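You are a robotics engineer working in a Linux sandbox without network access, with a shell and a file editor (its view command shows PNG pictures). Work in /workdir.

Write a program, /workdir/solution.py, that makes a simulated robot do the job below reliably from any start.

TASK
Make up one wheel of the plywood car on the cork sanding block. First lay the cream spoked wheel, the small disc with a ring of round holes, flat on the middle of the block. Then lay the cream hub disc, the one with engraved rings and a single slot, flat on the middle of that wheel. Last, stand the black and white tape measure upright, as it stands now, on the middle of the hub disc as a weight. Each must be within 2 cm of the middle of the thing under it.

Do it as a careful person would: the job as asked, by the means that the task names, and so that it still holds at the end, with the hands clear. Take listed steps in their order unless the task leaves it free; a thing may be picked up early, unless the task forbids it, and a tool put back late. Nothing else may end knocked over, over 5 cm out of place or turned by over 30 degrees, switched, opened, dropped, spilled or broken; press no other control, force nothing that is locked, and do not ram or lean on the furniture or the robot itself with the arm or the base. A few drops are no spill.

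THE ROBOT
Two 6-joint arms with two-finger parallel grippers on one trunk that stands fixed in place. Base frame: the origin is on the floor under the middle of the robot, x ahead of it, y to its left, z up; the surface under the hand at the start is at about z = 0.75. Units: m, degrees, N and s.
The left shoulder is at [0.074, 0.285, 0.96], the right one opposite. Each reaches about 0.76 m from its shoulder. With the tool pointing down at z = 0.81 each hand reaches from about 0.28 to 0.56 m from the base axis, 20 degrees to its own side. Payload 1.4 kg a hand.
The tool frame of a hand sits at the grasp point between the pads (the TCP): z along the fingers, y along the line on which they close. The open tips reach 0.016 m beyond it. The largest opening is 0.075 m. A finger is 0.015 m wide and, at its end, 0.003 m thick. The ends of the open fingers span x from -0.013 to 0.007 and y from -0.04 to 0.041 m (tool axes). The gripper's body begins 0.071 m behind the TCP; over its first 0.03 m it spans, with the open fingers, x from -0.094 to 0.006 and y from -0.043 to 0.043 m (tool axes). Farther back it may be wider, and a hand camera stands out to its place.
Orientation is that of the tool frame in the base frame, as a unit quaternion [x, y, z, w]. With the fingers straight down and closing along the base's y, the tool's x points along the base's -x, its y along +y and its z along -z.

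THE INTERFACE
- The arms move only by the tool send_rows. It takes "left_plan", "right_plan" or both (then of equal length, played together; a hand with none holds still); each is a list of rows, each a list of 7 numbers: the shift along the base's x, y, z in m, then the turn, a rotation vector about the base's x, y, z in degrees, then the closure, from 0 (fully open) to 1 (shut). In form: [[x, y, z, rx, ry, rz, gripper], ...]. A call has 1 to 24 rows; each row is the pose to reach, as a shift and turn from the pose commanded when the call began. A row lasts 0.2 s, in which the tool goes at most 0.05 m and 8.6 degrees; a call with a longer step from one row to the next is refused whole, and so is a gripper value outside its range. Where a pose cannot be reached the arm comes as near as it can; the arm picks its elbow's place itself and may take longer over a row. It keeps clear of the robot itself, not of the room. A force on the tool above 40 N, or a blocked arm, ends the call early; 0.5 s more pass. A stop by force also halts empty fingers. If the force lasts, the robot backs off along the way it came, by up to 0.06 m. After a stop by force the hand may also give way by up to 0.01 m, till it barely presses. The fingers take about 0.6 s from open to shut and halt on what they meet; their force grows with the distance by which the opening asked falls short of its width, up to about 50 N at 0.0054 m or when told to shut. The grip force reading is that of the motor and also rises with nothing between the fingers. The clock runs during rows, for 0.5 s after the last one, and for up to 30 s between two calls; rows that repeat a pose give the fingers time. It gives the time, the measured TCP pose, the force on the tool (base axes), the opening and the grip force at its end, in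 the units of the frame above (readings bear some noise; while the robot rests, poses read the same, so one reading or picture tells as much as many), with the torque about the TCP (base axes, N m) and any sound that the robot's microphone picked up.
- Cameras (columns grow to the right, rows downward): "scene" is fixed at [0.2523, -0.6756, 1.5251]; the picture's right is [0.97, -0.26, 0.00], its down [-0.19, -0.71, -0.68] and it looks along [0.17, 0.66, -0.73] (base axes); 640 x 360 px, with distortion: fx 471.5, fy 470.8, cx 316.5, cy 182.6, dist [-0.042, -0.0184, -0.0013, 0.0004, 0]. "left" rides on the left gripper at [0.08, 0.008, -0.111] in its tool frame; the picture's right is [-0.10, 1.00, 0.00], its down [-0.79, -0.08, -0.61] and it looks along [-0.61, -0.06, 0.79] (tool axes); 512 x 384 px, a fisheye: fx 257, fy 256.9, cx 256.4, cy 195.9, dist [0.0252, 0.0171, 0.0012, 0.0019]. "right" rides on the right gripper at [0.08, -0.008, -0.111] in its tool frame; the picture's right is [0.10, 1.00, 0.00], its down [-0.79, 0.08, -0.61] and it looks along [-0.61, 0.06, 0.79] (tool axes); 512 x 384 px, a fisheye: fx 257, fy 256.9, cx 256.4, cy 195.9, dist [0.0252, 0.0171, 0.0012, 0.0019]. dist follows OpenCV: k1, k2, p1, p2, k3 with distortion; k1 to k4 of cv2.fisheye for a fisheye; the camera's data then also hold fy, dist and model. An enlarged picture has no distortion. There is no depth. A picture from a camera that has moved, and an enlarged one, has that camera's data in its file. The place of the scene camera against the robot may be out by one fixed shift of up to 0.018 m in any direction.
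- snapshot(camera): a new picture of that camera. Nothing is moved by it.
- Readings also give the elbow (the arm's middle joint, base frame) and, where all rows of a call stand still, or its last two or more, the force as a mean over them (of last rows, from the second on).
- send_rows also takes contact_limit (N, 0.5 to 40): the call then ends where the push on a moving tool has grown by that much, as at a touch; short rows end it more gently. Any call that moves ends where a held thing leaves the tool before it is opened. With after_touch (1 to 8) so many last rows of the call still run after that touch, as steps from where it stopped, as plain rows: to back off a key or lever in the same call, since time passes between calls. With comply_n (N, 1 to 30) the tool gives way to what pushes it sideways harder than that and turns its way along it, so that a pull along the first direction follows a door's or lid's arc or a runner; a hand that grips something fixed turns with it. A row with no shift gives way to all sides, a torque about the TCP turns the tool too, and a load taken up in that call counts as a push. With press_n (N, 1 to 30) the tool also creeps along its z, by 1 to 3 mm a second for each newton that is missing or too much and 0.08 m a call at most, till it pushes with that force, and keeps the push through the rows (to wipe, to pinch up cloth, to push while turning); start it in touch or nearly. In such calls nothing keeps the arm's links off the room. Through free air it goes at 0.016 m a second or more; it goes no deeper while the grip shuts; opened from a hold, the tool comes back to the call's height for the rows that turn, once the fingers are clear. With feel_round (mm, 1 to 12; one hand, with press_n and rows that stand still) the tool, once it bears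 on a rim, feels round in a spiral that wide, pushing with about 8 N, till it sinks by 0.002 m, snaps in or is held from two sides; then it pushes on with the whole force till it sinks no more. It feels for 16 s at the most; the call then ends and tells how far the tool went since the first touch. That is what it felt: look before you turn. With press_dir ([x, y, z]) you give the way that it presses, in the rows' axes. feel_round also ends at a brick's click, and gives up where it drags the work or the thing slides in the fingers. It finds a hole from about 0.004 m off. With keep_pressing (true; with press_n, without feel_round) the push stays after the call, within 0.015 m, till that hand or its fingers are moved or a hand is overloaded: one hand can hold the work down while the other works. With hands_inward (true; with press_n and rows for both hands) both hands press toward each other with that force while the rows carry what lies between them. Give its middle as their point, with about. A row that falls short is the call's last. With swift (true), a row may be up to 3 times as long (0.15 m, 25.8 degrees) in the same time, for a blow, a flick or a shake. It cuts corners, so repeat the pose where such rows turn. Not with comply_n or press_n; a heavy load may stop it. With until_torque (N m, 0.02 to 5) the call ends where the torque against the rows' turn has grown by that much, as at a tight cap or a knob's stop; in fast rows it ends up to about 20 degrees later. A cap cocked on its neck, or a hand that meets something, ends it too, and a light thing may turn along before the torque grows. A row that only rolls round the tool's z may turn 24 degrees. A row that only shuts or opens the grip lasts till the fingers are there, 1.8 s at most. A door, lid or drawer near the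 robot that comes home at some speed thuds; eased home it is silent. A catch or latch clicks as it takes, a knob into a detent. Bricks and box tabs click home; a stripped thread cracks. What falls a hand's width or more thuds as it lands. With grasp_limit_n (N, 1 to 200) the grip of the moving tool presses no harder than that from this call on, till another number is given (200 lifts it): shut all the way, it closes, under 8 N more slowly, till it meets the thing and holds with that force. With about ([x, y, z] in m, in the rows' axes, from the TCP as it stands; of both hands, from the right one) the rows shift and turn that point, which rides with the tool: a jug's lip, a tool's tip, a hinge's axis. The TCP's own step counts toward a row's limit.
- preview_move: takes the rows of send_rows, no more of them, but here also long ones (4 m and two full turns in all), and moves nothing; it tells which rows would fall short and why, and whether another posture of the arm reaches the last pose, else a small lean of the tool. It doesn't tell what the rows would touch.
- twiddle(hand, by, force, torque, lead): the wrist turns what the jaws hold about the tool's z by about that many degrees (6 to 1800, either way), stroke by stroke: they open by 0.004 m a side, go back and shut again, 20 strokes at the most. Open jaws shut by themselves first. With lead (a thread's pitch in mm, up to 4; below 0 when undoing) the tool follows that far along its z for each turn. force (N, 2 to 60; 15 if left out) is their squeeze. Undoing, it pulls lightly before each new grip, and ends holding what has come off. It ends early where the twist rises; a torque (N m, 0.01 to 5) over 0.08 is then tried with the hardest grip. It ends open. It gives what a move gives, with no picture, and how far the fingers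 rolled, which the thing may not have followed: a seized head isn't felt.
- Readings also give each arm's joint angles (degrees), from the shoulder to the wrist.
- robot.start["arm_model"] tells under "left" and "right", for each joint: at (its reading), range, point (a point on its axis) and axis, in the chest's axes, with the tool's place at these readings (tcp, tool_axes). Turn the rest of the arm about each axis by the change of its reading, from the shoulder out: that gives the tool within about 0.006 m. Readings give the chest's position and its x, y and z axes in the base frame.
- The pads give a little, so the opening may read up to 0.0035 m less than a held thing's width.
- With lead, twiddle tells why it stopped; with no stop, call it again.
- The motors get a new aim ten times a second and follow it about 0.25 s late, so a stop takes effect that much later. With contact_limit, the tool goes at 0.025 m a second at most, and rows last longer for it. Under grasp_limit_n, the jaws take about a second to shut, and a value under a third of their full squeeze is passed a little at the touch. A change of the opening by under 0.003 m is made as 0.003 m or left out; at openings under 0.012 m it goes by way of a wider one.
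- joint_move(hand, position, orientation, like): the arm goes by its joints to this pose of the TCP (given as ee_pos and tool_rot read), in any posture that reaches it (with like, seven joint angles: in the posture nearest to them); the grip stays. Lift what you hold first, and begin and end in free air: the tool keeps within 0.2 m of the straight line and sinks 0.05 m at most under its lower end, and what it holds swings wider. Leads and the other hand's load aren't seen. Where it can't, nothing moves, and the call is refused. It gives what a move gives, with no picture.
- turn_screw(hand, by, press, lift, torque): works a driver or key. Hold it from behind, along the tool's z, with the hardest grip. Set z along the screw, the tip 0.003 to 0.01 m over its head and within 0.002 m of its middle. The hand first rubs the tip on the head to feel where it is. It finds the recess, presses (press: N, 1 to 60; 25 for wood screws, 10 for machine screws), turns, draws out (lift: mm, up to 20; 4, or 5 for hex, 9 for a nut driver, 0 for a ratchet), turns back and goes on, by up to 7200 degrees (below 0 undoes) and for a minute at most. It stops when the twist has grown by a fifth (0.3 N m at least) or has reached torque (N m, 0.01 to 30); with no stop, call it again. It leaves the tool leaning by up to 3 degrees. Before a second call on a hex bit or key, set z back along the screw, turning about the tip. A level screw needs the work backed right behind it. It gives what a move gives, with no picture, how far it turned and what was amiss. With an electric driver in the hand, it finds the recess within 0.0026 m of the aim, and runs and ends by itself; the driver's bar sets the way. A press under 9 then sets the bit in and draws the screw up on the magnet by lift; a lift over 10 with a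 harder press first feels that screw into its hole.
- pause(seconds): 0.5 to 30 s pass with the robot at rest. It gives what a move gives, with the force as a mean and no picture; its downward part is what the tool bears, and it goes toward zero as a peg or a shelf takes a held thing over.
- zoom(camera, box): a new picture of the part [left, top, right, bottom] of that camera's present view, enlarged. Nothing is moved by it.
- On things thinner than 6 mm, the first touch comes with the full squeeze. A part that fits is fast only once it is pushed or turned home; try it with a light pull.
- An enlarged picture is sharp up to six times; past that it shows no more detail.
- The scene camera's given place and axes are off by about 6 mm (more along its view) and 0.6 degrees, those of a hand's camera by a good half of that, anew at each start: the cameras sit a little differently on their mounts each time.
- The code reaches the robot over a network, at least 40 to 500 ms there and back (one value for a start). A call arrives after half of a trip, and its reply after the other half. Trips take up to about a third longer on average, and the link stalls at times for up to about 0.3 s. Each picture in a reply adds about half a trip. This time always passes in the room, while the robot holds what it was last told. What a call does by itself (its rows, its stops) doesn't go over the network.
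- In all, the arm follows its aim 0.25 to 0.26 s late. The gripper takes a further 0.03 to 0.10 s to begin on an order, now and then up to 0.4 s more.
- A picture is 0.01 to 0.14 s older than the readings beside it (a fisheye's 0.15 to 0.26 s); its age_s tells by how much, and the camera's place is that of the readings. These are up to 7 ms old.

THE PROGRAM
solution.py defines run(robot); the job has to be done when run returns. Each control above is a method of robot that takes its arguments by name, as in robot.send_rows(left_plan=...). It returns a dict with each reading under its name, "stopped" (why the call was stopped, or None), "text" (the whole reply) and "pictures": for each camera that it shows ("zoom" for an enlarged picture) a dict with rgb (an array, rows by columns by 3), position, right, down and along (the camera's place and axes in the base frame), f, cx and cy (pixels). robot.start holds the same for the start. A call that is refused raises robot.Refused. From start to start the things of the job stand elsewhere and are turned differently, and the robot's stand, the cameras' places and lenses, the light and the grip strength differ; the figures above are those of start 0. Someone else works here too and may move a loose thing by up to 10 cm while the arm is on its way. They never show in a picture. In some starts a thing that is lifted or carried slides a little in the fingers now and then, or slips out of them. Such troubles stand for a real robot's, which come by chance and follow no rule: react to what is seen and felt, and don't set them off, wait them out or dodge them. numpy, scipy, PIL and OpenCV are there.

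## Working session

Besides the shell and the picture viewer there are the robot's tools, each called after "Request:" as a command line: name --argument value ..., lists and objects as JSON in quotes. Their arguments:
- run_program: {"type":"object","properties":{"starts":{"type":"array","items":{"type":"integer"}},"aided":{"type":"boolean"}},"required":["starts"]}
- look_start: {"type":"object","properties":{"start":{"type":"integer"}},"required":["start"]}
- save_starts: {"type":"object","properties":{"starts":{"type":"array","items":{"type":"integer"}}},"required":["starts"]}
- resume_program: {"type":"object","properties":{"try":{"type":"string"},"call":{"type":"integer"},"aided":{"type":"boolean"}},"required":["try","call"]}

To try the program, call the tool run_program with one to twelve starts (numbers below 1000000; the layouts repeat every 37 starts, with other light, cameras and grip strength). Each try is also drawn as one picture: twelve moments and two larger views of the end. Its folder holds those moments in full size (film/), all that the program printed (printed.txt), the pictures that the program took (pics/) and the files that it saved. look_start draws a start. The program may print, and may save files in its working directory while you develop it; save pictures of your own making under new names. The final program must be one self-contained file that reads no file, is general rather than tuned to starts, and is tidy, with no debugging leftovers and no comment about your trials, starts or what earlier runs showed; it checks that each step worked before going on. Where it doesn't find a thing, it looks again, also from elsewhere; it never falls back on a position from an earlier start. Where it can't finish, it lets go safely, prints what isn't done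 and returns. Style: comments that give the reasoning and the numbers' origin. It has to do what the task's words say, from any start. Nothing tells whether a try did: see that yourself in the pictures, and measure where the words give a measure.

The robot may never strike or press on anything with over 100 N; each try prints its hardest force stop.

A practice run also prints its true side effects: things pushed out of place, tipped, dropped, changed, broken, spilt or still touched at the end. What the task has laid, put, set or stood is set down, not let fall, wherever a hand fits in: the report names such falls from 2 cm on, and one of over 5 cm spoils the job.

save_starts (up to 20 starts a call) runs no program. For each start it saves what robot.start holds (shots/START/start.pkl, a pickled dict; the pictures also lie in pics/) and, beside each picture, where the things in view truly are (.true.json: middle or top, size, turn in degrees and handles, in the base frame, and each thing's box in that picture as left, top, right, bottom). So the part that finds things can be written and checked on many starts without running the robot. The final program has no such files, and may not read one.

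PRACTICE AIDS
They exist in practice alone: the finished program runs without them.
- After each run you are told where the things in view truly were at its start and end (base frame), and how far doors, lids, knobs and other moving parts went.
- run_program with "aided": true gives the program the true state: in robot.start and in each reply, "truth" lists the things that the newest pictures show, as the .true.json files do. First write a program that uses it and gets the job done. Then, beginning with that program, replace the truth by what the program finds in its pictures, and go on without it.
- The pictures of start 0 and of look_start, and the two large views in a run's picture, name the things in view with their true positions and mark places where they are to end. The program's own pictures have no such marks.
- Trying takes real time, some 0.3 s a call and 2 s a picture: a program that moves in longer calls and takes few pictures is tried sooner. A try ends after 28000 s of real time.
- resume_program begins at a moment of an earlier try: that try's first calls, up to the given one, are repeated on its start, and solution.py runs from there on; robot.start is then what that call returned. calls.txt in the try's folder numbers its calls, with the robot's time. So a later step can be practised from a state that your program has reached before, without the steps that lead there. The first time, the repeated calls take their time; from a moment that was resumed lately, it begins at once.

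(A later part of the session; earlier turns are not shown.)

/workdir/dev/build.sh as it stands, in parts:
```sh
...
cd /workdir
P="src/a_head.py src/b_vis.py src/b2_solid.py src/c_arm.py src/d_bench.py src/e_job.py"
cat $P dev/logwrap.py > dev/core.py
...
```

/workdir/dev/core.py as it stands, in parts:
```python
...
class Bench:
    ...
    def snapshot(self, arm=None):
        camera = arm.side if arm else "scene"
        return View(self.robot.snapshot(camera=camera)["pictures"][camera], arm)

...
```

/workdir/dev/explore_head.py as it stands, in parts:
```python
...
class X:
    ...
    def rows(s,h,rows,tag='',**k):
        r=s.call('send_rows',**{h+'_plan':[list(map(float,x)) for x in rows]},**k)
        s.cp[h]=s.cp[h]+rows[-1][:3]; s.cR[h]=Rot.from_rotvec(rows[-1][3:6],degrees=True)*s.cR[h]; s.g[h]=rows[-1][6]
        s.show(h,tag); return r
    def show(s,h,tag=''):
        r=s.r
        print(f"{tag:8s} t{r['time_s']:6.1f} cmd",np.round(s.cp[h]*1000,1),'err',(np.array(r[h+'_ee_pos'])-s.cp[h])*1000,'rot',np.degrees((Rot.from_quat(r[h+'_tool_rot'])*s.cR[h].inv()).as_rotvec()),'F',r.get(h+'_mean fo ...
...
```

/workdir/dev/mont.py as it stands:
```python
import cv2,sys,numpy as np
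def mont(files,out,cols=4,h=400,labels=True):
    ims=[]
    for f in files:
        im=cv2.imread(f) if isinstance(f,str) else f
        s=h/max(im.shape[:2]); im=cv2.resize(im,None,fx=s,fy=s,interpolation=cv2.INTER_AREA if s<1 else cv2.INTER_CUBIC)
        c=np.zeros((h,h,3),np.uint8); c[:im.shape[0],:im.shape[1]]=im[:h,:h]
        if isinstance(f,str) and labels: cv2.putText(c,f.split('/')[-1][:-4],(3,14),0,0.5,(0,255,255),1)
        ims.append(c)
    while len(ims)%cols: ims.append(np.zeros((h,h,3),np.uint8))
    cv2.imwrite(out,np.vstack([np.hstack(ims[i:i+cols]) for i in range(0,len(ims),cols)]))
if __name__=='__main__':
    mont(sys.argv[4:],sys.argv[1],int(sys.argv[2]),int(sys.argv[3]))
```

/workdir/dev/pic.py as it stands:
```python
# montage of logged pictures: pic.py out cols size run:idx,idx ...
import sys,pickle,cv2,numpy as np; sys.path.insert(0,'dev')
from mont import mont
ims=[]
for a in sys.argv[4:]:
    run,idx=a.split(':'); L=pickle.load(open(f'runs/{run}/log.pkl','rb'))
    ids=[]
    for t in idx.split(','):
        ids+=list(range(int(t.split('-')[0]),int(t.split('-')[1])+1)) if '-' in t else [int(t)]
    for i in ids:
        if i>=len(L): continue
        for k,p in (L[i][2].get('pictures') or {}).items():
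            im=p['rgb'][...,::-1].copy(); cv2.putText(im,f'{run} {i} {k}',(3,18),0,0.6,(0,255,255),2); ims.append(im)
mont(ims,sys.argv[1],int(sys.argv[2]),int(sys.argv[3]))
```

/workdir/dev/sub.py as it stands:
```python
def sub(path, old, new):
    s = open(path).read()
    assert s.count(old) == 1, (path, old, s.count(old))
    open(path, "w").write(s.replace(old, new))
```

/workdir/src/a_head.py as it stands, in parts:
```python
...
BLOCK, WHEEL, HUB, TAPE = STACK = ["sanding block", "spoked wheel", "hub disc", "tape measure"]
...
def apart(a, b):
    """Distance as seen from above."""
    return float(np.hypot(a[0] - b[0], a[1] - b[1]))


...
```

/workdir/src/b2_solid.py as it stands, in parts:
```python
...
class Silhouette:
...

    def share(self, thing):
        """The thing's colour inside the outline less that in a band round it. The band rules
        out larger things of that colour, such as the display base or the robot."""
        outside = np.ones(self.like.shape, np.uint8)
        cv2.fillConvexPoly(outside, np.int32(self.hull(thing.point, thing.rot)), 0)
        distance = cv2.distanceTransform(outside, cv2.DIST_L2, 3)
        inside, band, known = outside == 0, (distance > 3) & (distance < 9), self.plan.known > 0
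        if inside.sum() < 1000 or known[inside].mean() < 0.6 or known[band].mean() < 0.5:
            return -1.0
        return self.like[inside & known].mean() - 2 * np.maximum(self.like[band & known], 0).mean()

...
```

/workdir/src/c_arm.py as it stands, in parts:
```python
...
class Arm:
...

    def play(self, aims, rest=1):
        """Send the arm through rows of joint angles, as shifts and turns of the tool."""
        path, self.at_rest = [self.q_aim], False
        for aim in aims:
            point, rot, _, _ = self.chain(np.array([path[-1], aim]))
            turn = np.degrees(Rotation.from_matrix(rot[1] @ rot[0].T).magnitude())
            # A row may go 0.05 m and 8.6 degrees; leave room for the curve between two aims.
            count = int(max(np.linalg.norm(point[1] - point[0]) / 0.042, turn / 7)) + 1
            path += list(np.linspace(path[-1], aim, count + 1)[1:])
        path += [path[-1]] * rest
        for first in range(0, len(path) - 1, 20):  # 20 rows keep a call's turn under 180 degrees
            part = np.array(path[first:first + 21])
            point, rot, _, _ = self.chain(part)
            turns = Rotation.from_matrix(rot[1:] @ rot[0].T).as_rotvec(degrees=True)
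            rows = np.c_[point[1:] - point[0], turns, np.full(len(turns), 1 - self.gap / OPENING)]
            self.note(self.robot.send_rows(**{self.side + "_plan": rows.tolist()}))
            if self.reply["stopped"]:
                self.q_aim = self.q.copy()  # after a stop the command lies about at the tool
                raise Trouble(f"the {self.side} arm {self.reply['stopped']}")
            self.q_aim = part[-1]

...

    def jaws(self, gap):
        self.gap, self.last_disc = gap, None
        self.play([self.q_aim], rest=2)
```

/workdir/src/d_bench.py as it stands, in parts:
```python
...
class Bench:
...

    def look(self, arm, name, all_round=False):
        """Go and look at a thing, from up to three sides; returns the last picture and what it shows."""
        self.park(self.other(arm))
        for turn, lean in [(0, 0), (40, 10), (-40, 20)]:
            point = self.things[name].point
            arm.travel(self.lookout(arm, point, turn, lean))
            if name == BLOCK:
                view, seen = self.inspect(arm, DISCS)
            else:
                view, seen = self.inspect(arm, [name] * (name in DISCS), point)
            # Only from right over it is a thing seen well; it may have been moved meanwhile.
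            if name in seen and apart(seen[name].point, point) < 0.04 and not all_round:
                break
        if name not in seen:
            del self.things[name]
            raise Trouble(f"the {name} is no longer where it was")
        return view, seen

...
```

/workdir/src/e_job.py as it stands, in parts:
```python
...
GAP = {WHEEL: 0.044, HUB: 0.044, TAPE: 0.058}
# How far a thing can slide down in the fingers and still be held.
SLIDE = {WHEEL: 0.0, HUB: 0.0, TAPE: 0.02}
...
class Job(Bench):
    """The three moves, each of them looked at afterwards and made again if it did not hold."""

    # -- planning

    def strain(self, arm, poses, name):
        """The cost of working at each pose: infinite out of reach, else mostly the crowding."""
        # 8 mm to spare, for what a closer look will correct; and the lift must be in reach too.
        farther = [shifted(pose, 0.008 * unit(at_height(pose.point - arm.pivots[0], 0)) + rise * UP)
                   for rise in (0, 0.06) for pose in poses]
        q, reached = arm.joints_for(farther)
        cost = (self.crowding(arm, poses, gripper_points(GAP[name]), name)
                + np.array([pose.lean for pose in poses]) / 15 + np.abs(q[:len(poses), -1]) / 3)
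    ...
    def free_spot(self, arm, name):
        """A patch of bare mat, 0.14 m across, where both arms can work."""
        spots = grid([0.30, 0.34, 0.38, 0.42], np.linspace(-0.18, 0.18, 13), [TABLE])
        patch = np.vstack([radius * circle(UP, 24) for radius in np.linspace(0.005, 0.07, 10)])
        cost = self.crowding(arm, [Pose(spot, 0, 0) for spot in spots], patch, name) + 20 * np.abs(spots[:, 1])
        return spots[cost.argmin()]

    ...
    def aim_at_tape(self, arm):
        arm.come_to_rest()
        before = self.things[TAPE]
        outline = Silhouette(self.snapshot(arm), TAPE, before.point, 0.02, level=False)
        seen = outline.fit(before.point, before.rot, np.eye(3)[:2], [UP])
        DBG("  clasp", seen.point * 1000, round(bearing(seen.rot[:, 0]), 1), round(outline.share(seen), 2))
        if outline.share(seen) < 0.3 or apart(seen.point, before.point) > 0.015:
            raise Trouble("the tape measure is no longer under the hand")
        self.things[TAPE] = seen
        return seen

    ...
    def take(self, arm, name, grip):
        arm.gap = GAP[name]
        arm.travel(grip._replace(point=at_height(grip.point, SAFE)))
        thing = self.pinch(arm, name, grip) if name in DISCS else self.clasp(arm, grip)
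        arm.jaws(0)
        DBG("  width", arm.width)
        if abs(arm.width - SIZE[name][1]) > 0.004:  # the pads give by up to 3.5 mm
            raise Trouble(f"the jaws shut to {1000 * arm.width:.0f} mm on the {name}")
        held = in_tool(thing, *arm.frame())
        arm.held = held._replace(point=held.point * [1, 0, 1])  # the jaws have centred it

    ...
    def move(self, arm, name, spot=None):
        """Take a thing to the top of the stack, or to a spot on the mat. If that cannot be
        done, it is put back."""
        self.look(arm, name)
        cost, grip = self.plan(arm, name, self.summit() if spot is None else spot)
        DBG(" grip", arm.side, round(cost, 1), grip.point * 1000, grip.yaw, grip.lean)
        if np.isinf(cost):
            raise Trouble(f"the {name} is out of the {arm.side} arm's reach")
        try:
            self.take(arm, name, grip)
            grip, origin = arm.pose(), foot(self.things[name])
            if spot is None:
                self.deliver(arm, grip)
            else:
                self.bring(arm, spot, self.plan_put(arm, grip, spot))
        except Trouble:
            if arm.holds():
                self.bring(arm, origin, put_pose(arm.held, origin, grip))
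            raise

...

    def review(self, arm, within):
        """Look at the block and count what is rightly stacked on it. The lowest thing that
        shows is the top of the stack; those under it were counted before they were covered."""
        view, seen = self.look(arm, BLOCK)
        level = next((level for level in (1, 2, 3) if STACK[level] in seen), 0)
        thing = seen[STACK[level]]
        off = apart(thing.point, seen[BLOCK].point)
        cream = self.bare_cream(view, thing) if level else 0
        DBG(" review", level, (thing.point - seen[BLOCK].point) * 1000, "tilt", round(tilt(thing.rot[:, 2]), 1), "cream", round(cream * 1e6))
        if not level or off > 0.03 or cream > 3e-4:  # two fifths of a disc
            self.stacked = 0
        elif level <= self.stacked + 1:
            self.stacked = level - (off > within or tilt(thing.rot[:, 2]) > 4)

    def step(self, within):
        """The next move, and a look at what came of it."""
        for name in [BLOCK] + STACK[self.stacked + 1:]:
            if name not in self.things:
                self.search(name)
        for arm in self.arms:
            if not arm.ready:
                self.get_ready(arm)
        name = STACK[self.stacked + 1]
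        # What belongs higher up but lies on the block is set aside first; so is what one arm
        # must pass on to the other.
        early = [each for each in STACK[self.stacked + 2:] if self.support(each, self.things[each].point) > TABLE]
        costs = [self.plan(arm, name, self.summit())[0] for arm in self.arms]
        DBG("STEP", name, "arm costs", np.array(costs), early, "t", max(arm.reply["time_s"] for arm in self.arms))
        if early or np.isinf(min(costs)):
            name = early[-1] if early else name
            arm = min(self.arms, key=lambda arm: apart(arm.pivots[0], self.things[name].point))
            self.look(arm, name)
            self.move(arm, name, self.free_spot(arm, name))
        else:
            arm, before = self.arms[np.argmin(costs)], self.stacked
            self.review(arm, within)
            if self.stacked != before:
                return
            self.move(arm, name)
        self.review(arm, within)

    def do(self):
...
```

Request:
run_program --starts '[3,8,10,35]' --aided true

```text
start 3: the program ran to its end; ended at 272 s after 253 calls; force stops 0; side effects: side left was pushed out of place; rib was pushed out of place; picture: runs/011_start3/film.png
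truly, at the start (base frame, m): spoked wheel middle [0.527, -0.075, 0.751], turned 174.0 degrees; sanding block middle [0.43, -0.107, 0.765], turned 22.0 degrees; hub disc middle [0.564, -0.051, 0.751], turned 23.0 degrees; tape measure middle [0.554, 0.155, 0.783], turned 0.0 degrees; side panel middle [0.635, 0.04, 0.807], turned 18.0 degrees; seat side middle [0.642, -0.126, 0.751], turned -68.0 degrees; floor plate middle [0.647, -0.149, 0.754], turned -123.0 degrees; wing mirror middle [0.616, 0.139, 0.751], turned 40.0 degrees; windscreen frame middle [0.635, 0.068, 0.789], turned 108.0 degrees; dashboard middle [0.616, -0.009, 0.751], turned -109.0 degrees; side panel middle [0.63, 0.056, 0.757], turned 18.0 degrees; axle bar middle [0.63, -0.3, 0.751], turned -90.0 degrees; steering wheel middle [0.638, 0.054, 0.771], turned 108.0 degrees; wing mirror middle [0.655, -0.09, 0.751], turned -116.0 degrees; console rib middle [0.64, -0.01, 0.751], turned -99.0 degrees; bulkhead middle [0.658, 0.048, 0.78], turned 108.0 degrees
truly, at the end (base frame, m): spoked wheel middle [0.431, -0.113, 0.781], turned 173.0 degrees; sanding block middle [0.43, -0.107, 0.765], turned 22.0 degrees; tape measure middle [0.432, -0.112, 0.819], turned -6.0 degrees; instruction sheet middle [0.575, 0.465, 0.75], its own corners [[0.465, 0.531, 0.75], [0.476, 0.384, 0.751], [0.685, 0.398, 0.75], [0.675, 0.546, 0.75]], 100% lying open; rear bumper middle [0.629, -0.4, 0.751], turned -90.0 degrees; display base middle [0.555, -0.655, 0.756], turned -90.0 degrees; axle bar middle [0.63, -0.3, 0.751], turned -90.0 degrees; spent plywood sheet middle [0.62, 0.275, 0.751], turned 7.0 degrees; front bumper middle [0.659, -0.46, 0.751], turned -90.0 degrees
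Trouble: the jaws shut to 0 mm on the hub disc
Trouble: the hub disc is out of the right arm's reach
done

start 8: the program ran to its end; ended at 237 s after 193 calls; force stops 0; side effects: none; picture: runs/011_start8/film.png
truly, at the start (base frame, m): spoked wheel middle [0.474, -0.002, 0.751], turned 38.0 degrees; sanding block middle [0.362, 0.044, 0.765], turned -117.0 degrees; hub disc middle [0.496, -0.1, 0.751], turned 47.0 degrees; tape measure middle [0.372, 0.196, 0.783], turned 0.0 degrees; side panel middle [0.585, 0.14, 0.807], turned 18.0 degrees; axle bar middle [0.58, -0.2, 0.751], turned -90.0 degrees; windscreen frame middle [0.585, 0.169, 0.789], turned 108.0 degrees; floor plate middle [0.597, -0.049, 0.754], turned -123.0 degrees; seat side middle [0.592, -0.026, 0.751], turned -68.0 degrees; dashboard middle [0.566, 0.091, 0.751], turned -109.0 degrees; side panel middle [0.58, 0.156, 0.757], turned 18.0 degrees; wing mirror middle [0.566, 0.239, 0.751], turned 40.0 degrees; steering column middle [0.598, 0.156, 0.771], turned 18.0 degrees; bulkhead middle [0.608, 0.148, 0.78], turned 108.0 degrees; console rib middle [0.59, 0.09, 0.751], turned -99.0 degrees; wing mirror middle [0.605, 0.01, 0.751], turned -116.0 degrees
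truly, at the end (base frame, m): spoked wheel middle [0.363, 0.044, 0.781], turned 38.0 degrees; sanding block middle [0.362, 0.044, 0.765], turned -117.0 degrees; hub disc middle [0.361, 0.046, 0.784], turned 47.0 degrees; tape measure middle [0.361, 0.047, 0.819], turned 0.0 degrees; display base middle [0.505, -0.555, 0.756], turned -90.0 degrees; instruction sheet middle [0.525, 0.565, 0.75], its own corners [[0.415, 0.631, 0.75], [0.425, 0.484, 0.751], [0.635, 0.499, 0.75], [0.625, 0.646, 0.75]], 100% lying open; spent plywood sheet middle [0.57, 0.375, 0.751], turned 7.0 degrees; wing mirror middle [0.566, 0.239, 0.751], turned 40.0 degrees; axle bar middle [0.58, -0.2, 0.751], turned -90.0 degrees; windscreen frame middle [0.585, 0.169, 0.789], turned 108.0 degrees; side panel middle [0.585, 0.14, 0.807], turned 18.0 degrees; side panel middle [0.58, 0.156, 0.757], turned 18.0 degrees; belly plate middle [0.622, 0.223, 0.751], turned -78.0 degrees; steering wheel middle [0.588, 0.155, 0.771], turned 108.0 degrees; boot lid middle [0.629, 0.229, 0.757], turned -74.0 degrees
done

start 10: the program ran to its end; ended at 221 s after 181 calls; force stops 0; side effects: none; picture: runs/011_start10/film.png
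truly, at the start (base frame, m): spoked wheel middle [0.417, -0.259, 0.751], turned 99.0 degrees; sanding block middle [0.395, -0.029, 0.765], turned -135.0 degrees; hub disc middle [0.512, -0.034, 0.751], turned 85.0 degrees; tape measure middle [0.376, 0.135, 0.783], turned 0.0 degrees; axle bar middle [0.58, -0.3, 0.751], turned -90.0 degrees; floor plate middle [0.597, -0.149, 0.754], turned -123.0 degrees; seat side middle [0.592, -0.126, 0.751], turned -68.0 degrees; rear bumper middle [0.579, -0.4, 0.751], turned -90.0 degrees; nose panel middle [0.631, -0.3, 0.751], turned -90.0 degrees; wing mirror middle [0.605, -0.09, 0.751], turned -116.0 degrees; side panel middle [0.585, 0.04, 0.807], turned 18.0 degrees; dashboard middle [0.566, -0.009, 0.751], turned -109.0 degrees; cross brace middle [0.649, -0.109, 0.753], turned -105.0 degrees; windscreen frame middle [0.585, 0.069, 0.789], turned 108.0 degrees; console rib middle [0.59, -0.01, 0.751], turned -99.0 degrees; axle bar middle [0.624, -0.052, 0.751], turned -102.0 degrees
truly, at the end (base frame, m): sanding block middle [0.394, -0.028, 0.765], turned -135.0 degrees; hub disc middle [0.391, -0.029, 0.784], turned 85.0 degrees; tape measure middle [0.391, -0.029, 0.819], turned 0.0 degrees; instruction sheet middle [0.525, 0.465, 0.75], its own corners [[0.415, 0.531, 0.75], [0.425, 0.384, 0.751], [0.635, 0.399, 0.75], [0.625, 0.546, 0.75]], 100% lying open; rear bumper middle [0.579, -0.4, 0.751], turned -90.0 degrees; display base middle [0.505, -0.655, 0.756], turned -90.0 degrees; axle bar middle [0.58, -0.3, 0.751], turned -90.0 degrees; spent plywood sheet middle [0.57, 0.275, 0.751], turned 7.0 degrees; front bumper middle [0.61, -0.46, 0.751], turned -90.0 degrees; nose panel middle [0.631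, -0.3, 0.751], turned -90.0 degrees
done

start 35: the program ran to its end; ended at 248 s after 205 calls; force stops 0; side effects: none; picture: runs/011_start35/film.png
truly, at the start (base frame, m): spoked wheel middle [0.5, 0.039, 0.751], turned -8.0 degrees; sanding block middle [0.368, -0.025, 0.765], turned -120.0 degrees; hub disc middle [0.504, 0.072, 0.751], turned -180.0 degrees; tape measure middle [0.366, 0.24, 0.783], turned 0.0 degrees; side panel middle [0.585, 0.14, 0.807], turned 18.0 degrees; windscreen frame middle [0.585, 0.168, 0.789], turned 108.0 degrees; wing mirror middle [0.566, 0.239, 0.751], turned 40.0 degrees; side panel middle [0.58, 0.156, 0.757], turned 18.0 degrees; steering wheel middle [0.588, 0.154, 0.771], turned 108.0 degrees; dashboard middle [0.566, 0.091, 0.751], turned -109.0 degrees; steering column middle [0.598, 0.156, 0.771], turned 18.0 degrees; bulkhead middle [0.608, 0.148, 0.78], turned 108.0 degrees; console rib middle [0.59, 0.09, 0.751], turned -99.0 degrees; belly plate middle [0.622, 0.223, 0.751], turned -78.0 degrees; bonnet middle [0.628, 0.218, 0.76], turned -89.0 degrees; boot lid middle [0.629, 0.229, 0.757], turned -74.0 degrees
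truly, at the end (base frame, m): spoked wheel middle [0.367, -0.028, 0.781], turned -8.0 degrees; sanding block middle [0.368, -0.025, 0.765], turned -120.0 degrees; hub disc middle [0.366, -0.028, 0.784], turned -175.0 degrees; tape measure middle [0.367, -0.028, 0.819], turned 0.0 degrees; display base middle [0.505, -0.555, 0.756], turned -90.0 degrees; instruction sheet middle [0.525, 0.565, 0.75], its own corners [[0.415, 0.631, 0.75], [0.426, 0.484, 0.751], [0.635, 0.498, 0.75], [0.625, 0.646, 0.75]], 100% lying open; spent plywood sheet middle [0.57, 0.375, 0.751], turned 7.0 degrees; rear bumper middle [0.579, -0.3, 0.751], turned -90.0 degrees; wing mirror middle [0.566, 0.239, 0.751], turned 40.0 degrees; axle bar middle [0.58, -0.2, 0.751], turned -90.0 degrees; windscreen frame middle [0.585, 0.168, 0.789], turned 108.0 degrees; side panel middle [0.585, 0.14, 0.807], turned 18.0 degrees; side panel middle [0.58, 0.156, 0.757], turned 18.0 degrees; tin of beeswax middle [0.68, -0.52, 0.762], turned -90.0 degrees; belly plate middle [0.622, 0.223, 0.751], turned -78.0 degrees
done
```

```bash
cd /workdir && python dev/events.py 011; grep -v "solid\|tips" runs/011_start3/out.txt | cut -c1-165 | sed -n 20,62p; grep -H "review\|held tape\|release" runs/011_start{8,10,35}/out.txt | sed 's/runs.011_//; s/.out.txt//' | cut -c1-130
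```

```text
011_start3 103-104 hub disc [44. 68.  0.] 122d; 103-104 dashboard [ 5. -1.  0.] 17d; 156-157 windscreen frame [-2.  2.  0.] 1d; 156-157 bulkhead [-1.  3. -1.] 1d; 156-157 steering wheel [-2.  2.  0.] 0d; 156-157 steering column [-2.  2.  0.] 1d; 159-160 windscreen frame [-1. -2.  0.] 18d; 160-161 windscreen frame [-1.  5.  0.] 0d; 160-161 bulkhead [0. 4. 0.] 0d; 160-161 steering wheel [-1.  5.  0.] 0d; 160-161 steering column [
011_start8 
011_start10 114-115 hub disc [2. 0. 1.] 0d
011_start35 75-76 spoked wheel [-2.  1.  1.] 0d
[74]   release miss [-0.9 -0.9  1. ] F [-1.4, -0.4, 1.7]
[80] disc right hub disc raw [565.2 -56.1 752.4] 0.24 cal [565.2 -56.  752.5] 0.21 True
[81] disc right spoked wheel raw [ 432.3 -118.2  782.8] 0.0 cal [ 432.3 -118.2  782.9] 0.01 True
[81]  review 1 [ 2.5 -4.3 16.4] tilt 0.0 cream 3
[81] STEP hub disc arm costs [9.3 6.9] [] t 92.1
[86] disc right spoked wheel raw [ 431.7 -116.2  782.6] 0.06 cal [ 431.6 -116.2  782.6] 0.05 True
[89]  review 1 [ 2.4 -4.5 16.1] tilt 0.1 cream 2
[94] disc right hub disc raw [567.1 -55.1 754.5] 0.17 cal [566.6 -55.3 754.2] 0.15 True
[94]  grip right 7.8 [564.9 -60.  767.7] 70 35
[98] disc right hub disc raw [564.9 -56.1 753.1] 0.3 cal [565.3 -56.  753.1] 0.21 True
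[103]   touch miss along, across, up [-1.2  0.2  0. ] tool [ 3.5 -0.2 15.9] roll 0.07 F [-0.3, 1.4, 4.6]
[104]   width 0.0
Trouble: the jaws shut to 0 mm on the hub disc
[106] STEP hub disc arm costs [9.3 7.5] [] t 119.8
[110] disc right spoked wheel raw [ 431.3 -117.3  782.7] 0.08 cal [ 431.3 -117.3  782.7] 0.08 True
[114]  review 1 [ 2.3 -4.5 16.2] tilt 0.1 cream 2
[119] disc right hub disc raw [611.4  13.4 754.6] 0.05 cal [610.9  13.3 754.4] 0.04 True
[123] disc right hub disc raw [609.5  12.1 753.1] 0.2 cal [609.3  12.  753.1] 0.18 True
[123]  grip right inf [608.7  11.3 766.1] -130 0
Trouble: the hub disc is out of the right arm's reach
[123] STEP hub disc arm costs [57.7  inf] [] t 134.2
[130] disc left spoked wheel raw [ 431.5 -115.9  783.1] 0.26 cal [ 431.8 -115.4  783.1] 0.16 True
[134]  review 1 [ 3.5 -5.9 16.6] tilt 0.2 cream 49
[155] disc left hub disc raw [609.7  18.1 750.7] 0.2 cal [609.7  18.1 751.1] 0.12 True
[155]  grip left 39.2 [605.8  21.4 764.7] -40 35
[159] disc left hub disc raw [609.   14.9 751.8] 0.06 cal [609.7  14.8 752. ] 0.08 True
[176]   blind
[176]   touch miss along, across, up [-2.1  0.1 -0. ] tool [ 2.8 -0.1 16.4] roll -0.05 F [-7.3, 3.1, 3.2]
[177]   width 0.0285
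[177]  put Pose(point=array([ 0.4, -0.1,  0.8]), yaw=-39.87399295474697, lean=35.257270640407846) 2.4
[177]   routes [21.9 22.9  4.7  5.7  3.9  4.9]
[179]   held hub disc moved [ 1.8 -1.2  0.5] at [611.   14.5 847.4] tilt 0.3 0.0285 False
[183] disc left spoked wheel raw [ 433.  -116.3  783.2] 0.16 cal [ 433.  -116.2  783.1] 0.11 True
[184]   held hub disc moved [ 0.1 -0.1  0.2] at [468.6 -56.8 847.4] tilt 0.4 0.0285 False
[188]   release miss [ 0.1 -0.1  3.1] F [1.0, -0.4, 1.6]
[194] disc on disc [ 433.9 -112.5  786.9] 0.3 [ 434.3 -113.1  786. ]
[198]  review 2 [ 3.2 -5.5 19.5] tilt 0.0 cream 56
[198] STEP tape measure arm costs [15.3  inf] [] t 209.0
[202] disc on disc [ 434.  -112.6  786.6] 0.21 [ 434.4 -113.   786. ]
[206]  review 2 [ 3.1 -5.4 19.5] tilt 0.0 cream 59
[212]  grip left 6.2 [552.2 152.3 791.8] -3.4898866518583276 25
[216]   clasp [554.4 153.2 783.8] -2.5 0.5
[226]   clasp [553.3 151.7 783.8] -6.3 0.75
start8:[54]  review 1 [114.2 -46.  -13.8] tilt 0.2 cream 79
start8:[85]   release miss [-1.4  0.8  0.4] F [-1.4, 1.1, 1.4]
start8:[95]  review 1 [ 2.3 -0.6 16.1] tilt 0.1 cream 86
start8:[104]  review 1 [ 1.6  1.2 16.6] tilt 0.1 cream 9
start8:[133]   release miss [-0.7 -0.1  1.4] F [-0.7, -0.9, 0.9]
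start8:[143]  review 2 [-0.5  2.6 19.5] tilt 0.0 cream 10
start8:[152]  review 2 [ 0.8  0.6 19.5] tilt 0.0 cream 92
start8:[167]   held tape measure moved [0. 0. 0.] at [372.7 203.  832.6] tilt 0.1 0.0318 True
start8:[172]   held tape measure moved [0. 0. 0.] at [365.  146.5 834.2] tilt 0.1 0.0318 True
start8:[174]   held tape measure moved [0. 0. 0.] at [362.   53.7 849.9] tilt 0.1 0.0318 True
start8:[183]   release miss [ 0.7 -0.1  1. ] F [1.5, -1.5, 2.3]
start8:[192]  review 3 [-1.4  2.6 54.8] tilt 0.0 cream 2
start10:[49]  review 0 [0. 0. 0.] tilt 0.0 cream 0
start10:[76]   release miss [-0.6  0.3  2. ] F [-0.9, 0.2, 1.8]
start10:[86]  review 1 [-2.1  2.  17.5] tilt 0.5 cream 0
start10:[95]  review 1 [-0.1  0.6 16.1] tilt 0.0 cream 25
start10:[127]   release miss [ 0.2 -0.3  1.3] F [0.1, -1.0, 1.8]
start10:[137]  review 2 [-1.5 -1.1 19.5] tilt 0.0 cream 37
start10:[145]  review 2 [-1.5 -1.  19.5] tilt 0.0 cream 34
start10:[159]   held tape measure moved [0. 0. 0.] at [377.3 135.5 831.8] tilt 0.4 0.0316 True
start10:[164]   held tape measure moved [0. 0. 0.] at [394.8  61.4 834.2] tilt 0.2 0.0316 True
start10:[166]   held tape measure moved [0. 0. 0.] at [391.5 -28.3 849.4] tilt 0.2 0.0316 True
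start10:[169]   release miss [ 0.2 -0.2  0.8] F [1.9, -1.1, 1.5]
start10:[180]  review 3 [-3.9  0.4 54.8] tilt 0.0 cream 16
start35:[54]  review 1 [133.8  63.3 -13.7] tilt 0.0 cream 8
start35:[85]   release miss [ 0.4 -0.3  2.9] F [0.0, 0.1, 2.2]
start35:[95]  review 1 [-0.1 -3.2 17.5] tilt 0.2 cream 13
start35:[103]  review 1 [ 0.  -3.2 17.4] tilt 0.2 cream 10
start35:[143]   release miss [0.4 0.5 2. ] F [-0.1, -0.3, 1.5]
start35:[153]  review 2 [-0.7 -3.8 19.5] tilt 0.0 cream 22
start35:[161]  review 2 [-0.7 -3.9 19.5] tilt 0.0 cream 21
start35:[178]   held tape measure moved [0. 0. 0.] at [363.4 239.  833.9] tilt 0.3 0.0318 True
start35:[183]   held tape measure moved [0. 0. 0.] at [367.8  64.5 832.7] tilt 0.3 0.0318 True
start35:[185]   held tape measure moved [0. 0. 0.] at [365.  -30.2 850.1] tilt 0.2 0.0318 True
start35:[193]   release miss [ 1.1 -1.5  2.1] F [2.3, -1.8, 2.2]
start35:[204]  review 3 [-1.9 -3.2 54.8] tilt 0.0 cream 3
```

```bash
cd /workdir && grep -h "share" runs/011_start{8,10,35}/out.txt | tr '\n' ' '; python dev/pic.py tmp/a.png 3 500 011_start3:103 009_start3:90 011_start3:176 011_start8:167,172,174
```

```text
[167]   share -1.0 [172]   share -1.0 [174]   share -1.0 [159]   share -1.0 [164]   share -1.0 [166]   share -1.0 [178]   share -1.0 [183]   share -1.0 [185]   share -1.0 
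```

View /workdir/tmp/a.png

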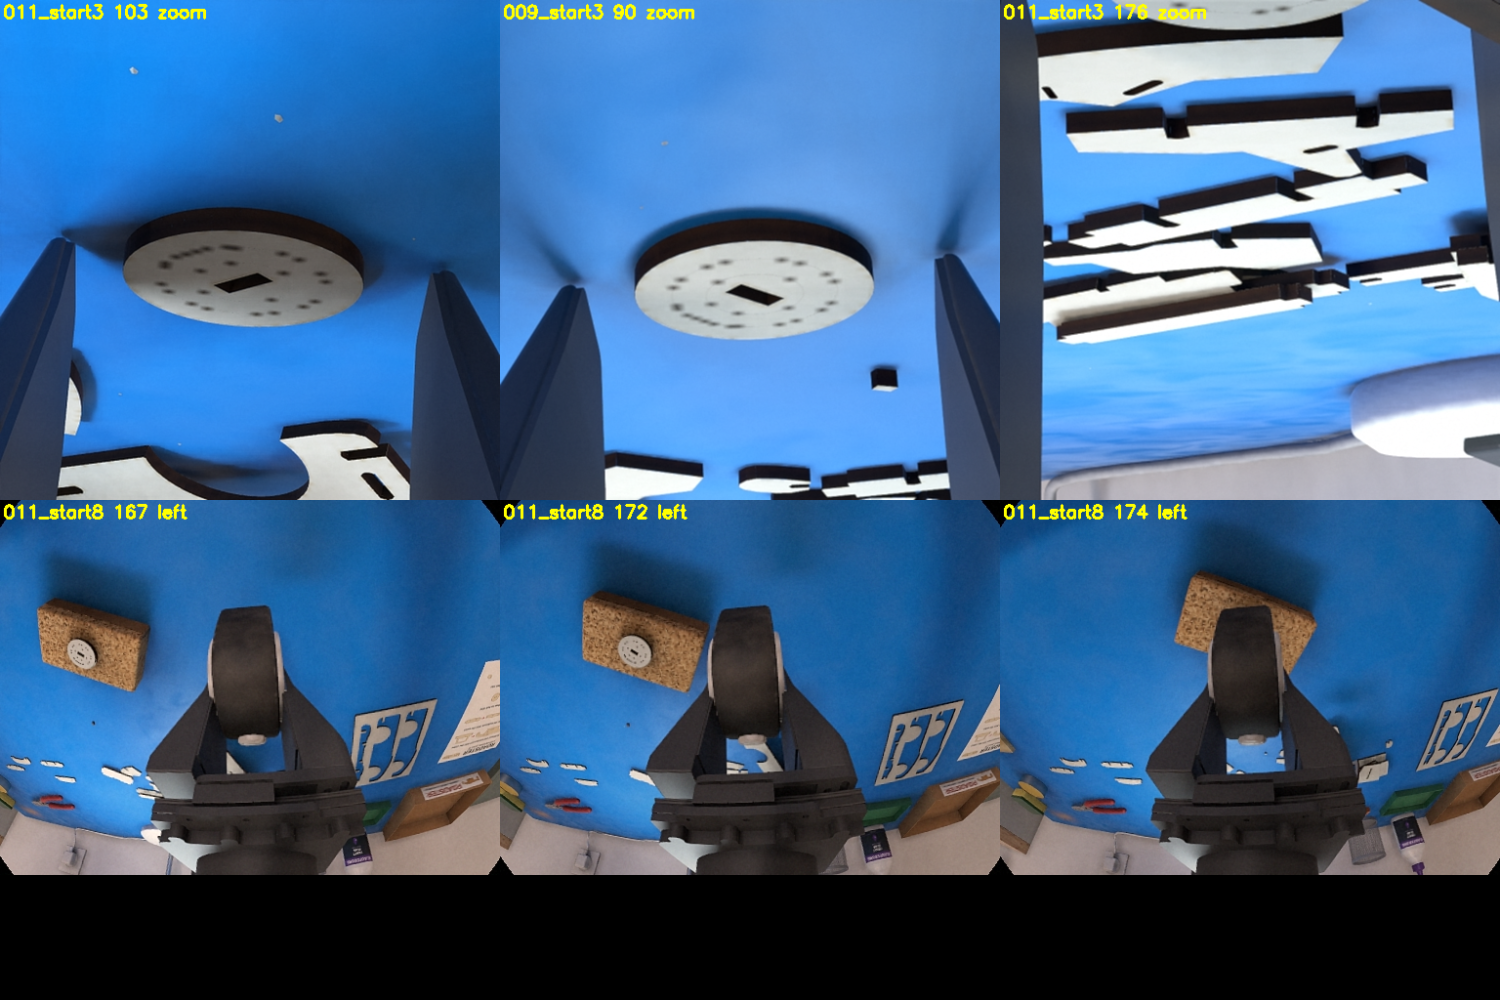

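```bash
cd /workdir && cat > solution.py <<'EOF'
import numpy as np
def hub(robot):
    r = robot.snapshot(camera="right")
    return [(t["centre"], t["yaw"], t.get("tilt")) for t in r["truth"] if t["name"] == "hub disc"]
def run(robot):
    print(hub(robot))
    for limit in (5, 10, 20, 200, 200):
        r = robot.send_rows(right_plan=[[0,0,0,0,0,0,1]] * 2, grasp_limit_n=limit)
        print(limit, r["time_s"], r["right_gripper_width"], r["right_grip_force"], r["right_ee_pos"], hub(robot))
        r = robot.send_rows(right_plan=[[0,0,0,0,0,0,0.413]] * 2)
        print("   open", r["time_s"], r["right_gripper_width"], hub(robot))
EOF
```

```text
(no output)
```

Request:
resume_program --try "011_start3" --call 103 --aided true

```text
start 3: the program ran to its end; ended at 129 s after 21 calls; force stops 0; side effects: none; picture: runs/012_start3/film.png
truly, at the start (base frame, m): spoked wheel middle [0.527, -0.075, 0.751], turned 174.0 degrees; sanding block middle [0.43, -0.107, 0.765], turned 22.0 degrees; hub disc middle [0.564, -0.051, 0.751], turned 23.0 degrees; tape measure middle [0.554, 0.155, 0.783], turned 0.0 degrees; side panel middle [0.635, 0.04, 0.807], turned 18.0 degrees; seat side middle [0.642, -0.126, 0.751], turned -68.0 degrees; floor plate middle [0.647, -0.149, 0.754], turned -123.0 degrees; wing mirror middle [0.616, 0.139, 0.751], turned 40.0 degrees; windscreen frame middle [0.635, 0.068, 0.789], turned 108.0 degrees; dashboard middle [0.616, -0.009, 0.751], turned -109.0 degrees; side panel middle [0.63, 0.056, 0.757], turned 18.0 degrees; axle bar middle [0.63, -0.3, 0.751], turned -90.0 degrees; steering wheel middle [0.638, 0.054, 0.771], turned 108.0 degrees; wing mirror middle [0.655, -0.09, 0.751], turned -116.0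 degrees; console rib middle [0.64, -0.01, 0.751], turned -99.0 degrees; bulkhead middle [0.658, 0.048, 0.78], turned 108.0 degrees
truly, at the end (base frame, m): spoked wheel middle [0.431, -0.113, 0.781], turned 173.0 degrees; sanding block middle [0.43, -0.107, 0.765], turned 22.0 degrees; hub disc middle [0.568, -0.048, 0.751], turned 15.0 degrees; tape measure middle [0.554, 0.155, 0.783], turned 0.0 degrees; dashboard middle [0.616, -0.009, 0.751], turned -109.0 degrees; wood chip middle [0.528, -0.126, 0.751], turned -102.0 degrees; console rib middle [0.64, -0.01, 0.751], turned -99.0 degrees; wing mirror middle [0.655, -0.09, 0.751], turned -116.0 degrees; seat side middle [0.642, -0.126, 0.751], turned -68.0 degrees; axle bar middle [0.674, -0.052, 0.751], turned -102.0 degrees; floor plate middle [0.647, -0.149, 0.754], turned -123.0 degrees; side panel middle [0.635, 0.04, 0.807], turned 18.0 degrees; side panel middle [0.63, 0.056, 0.757], turned 18.0 degrees; seat side middle [0.69, -0.082, 0.751], turned -135.0 degrees; steering wheel middle [0.638, 0.054, 0.771], turned 108.0 degrees; bulkhead middle [0.658, 0.048, 0.78], turned 108.0 degrees
[([0.564, -0.051, 0.751], 23.0, 0)]
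5 115.9 0.0293 5.6 [0.5661, -0.0586, 0.7627] [([0.566, -0.05, 0.751], 15.0, 0)]
   open 117.1 0.0442 [([0.566, -0.05, 0.751], 15.0, 0)]
10 119.2 0.029 11.5 [0.5677, -0.0575, 0.7626] [([0.567, -0.049, 0.752], 15.0, 1)]
   open 120.5 0.044 [([0.567, -0.049, 0.751], 15.0, 0)]
20 122.5 0.0288 17.0 [0.5673, -0.0579, 0.7626] [([0.567, -0.049, 0.751], 15.0, 0)]
   open 123.7 0.0437 [([0.567, -0.049, 0.751], 15.0, 0)]
200 125.0 0.0285 57.4 [0.5664, -0.0574, 0.7624] [([0.566, -0.048, 0.751], 14.0, 0)]
   open 126.2 0.0445 [([0.566, -0.048, 0.751], 14.0, 0)]
200 127.5 0.0285 57.0 [0.5678, -0.0567, 0.7625] [([0.568, -0.048, 0.752], 15.0, 0)]
   open 128.7 0.0445 [([0.568, -0.048, 0.751], 15.0, 0)]
```

```bash
cd /workdir && PYTHONPATH=dev python - <<'EOF'
from sub import sub
sub("src/c_arm.py", "def play(self, aims, rest=1):", "def play(self, aims, rest=1, **options):")
sub("src/c_arm.py", """send_rows(**{self.side + "_plan": rows.tolist()}))""", """send_rows(**{self.side + "_plan": rows.tolist()}, **options))""")
sub("src/c_arm.py", """    def jaws(self, gap):
        self.gap, self.last_disc = gap, None
        self.play([self.q_aim], rest=2)
""", """    def jaws(self, gap, **options):
        self.gap, self.last_disc = gap, None
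        self.play([self.q_aim], rest=2, **options)
""")
sub("src/e_job.py", "        arm.jaws(0)\n", "        arm.jaws(0, grasp_limit_n=SQUEEZE[name])\n")
sub("src/e_job.py", "# How far a thing can slide", """# In N. Under 8 N the jaws shut slowly; a hard bite can shoot a disc out like a pip.
SQUEEZE = {WHEEL: 7, HUB: 7, TAPE: 200}
# How far a thing can slide""")
sub("src/b2_solid.py", "def share(self, thing):", "def share(self, thing, shown=0.6):")
sub("src/b2_solid.py", "known[inside].mean() < 0.6 or known[band].mean() < 0.5:", "min(known[inside].mean(), known[band].mean()) < shown:")
sub("src/b2_solid.py", "def share(self, thing, shown=0.6):", "def share(self, thing, shown=0.55):")
s = open("src/e_job.py").read().replace("outline.share(seen)", "outline.share(seen, shown=0.3)")
open("src/e_job.py", "w").write(s)
sub("src/d_bench.py", """    def look(self, arm, name, all_round=False):
        \"\"\"Go and look at a thing, from up to three sides; returns the last picture and what it shows.\"\"\"
""", """    def look(self, arm, name, also=None, all_round=False):
        \"\"\"Go and look at a thing, from up to three sides till it and the other named one show.
        Returns the last picture and what it shows.\"\"\"
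""")
sub("src/d_bench.py", "if name in seen and apart(seen[name].point, point) < 0.04 and not all_round:", "if {name, also or name} <= set(seen) and apart(seen[name].point, point) < 0.04 and not all_round:")
sub("src/e_job.py", """    def review(self, arm, within):
""", """    def review(self, arm, within, expected):
""")
sub("src/e_job.py", "view, seen = self.look(arm, BLOCK)\n", "view, seen = self.look(arm, BLOCK, also=expected)\n")
sub("src/e_job.py", "cream > 3e-4:  # two fifths of a disc", "cream > 1.5e-4:  # a fifth of a disc")
sub("src/e_job.py", """            self.move(arm, name, self.free_spot(arm, name))
        else:
            arm, before = self.arms[np.argmin(costs)], self.stacked
            self.review(arm, within)
            if self.stacked != before:
                return
            self.move(arm, name)
        self.review(arm, within)
""", """            self.move(arm, name, self.free_spot(arm, name))
            return self.review(arm, within, STACK[self.stacked])
        arm, before = self.arms[np.argmin(costs)], self.stacked
        if arm is not self.reviewer:
            self.review(arm, within, STACK[self.stacked])
        if self.stacked == before:
            self.move(arm, name)
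            self.review(arm, within, name)
""")
sub("src/e_job.py", """        thing = seen[STACK[level]]
""", """        thing, self.reviewer = seen[STACK[level]], arm
""")
sub("src/e_job.py", """        done, it is put back.\"\"\"
""", """        done, it is put back.\"\"\"
        self.reviewer = None
""")
sub("src/e_job.py", """    # -- planning
""", """    reviewer = None  # the arm that has seen the stack since a thing was last moved

    # -- planning
""")
EOF
bash dev/build.sh
```

```text
1340 solution.py
```

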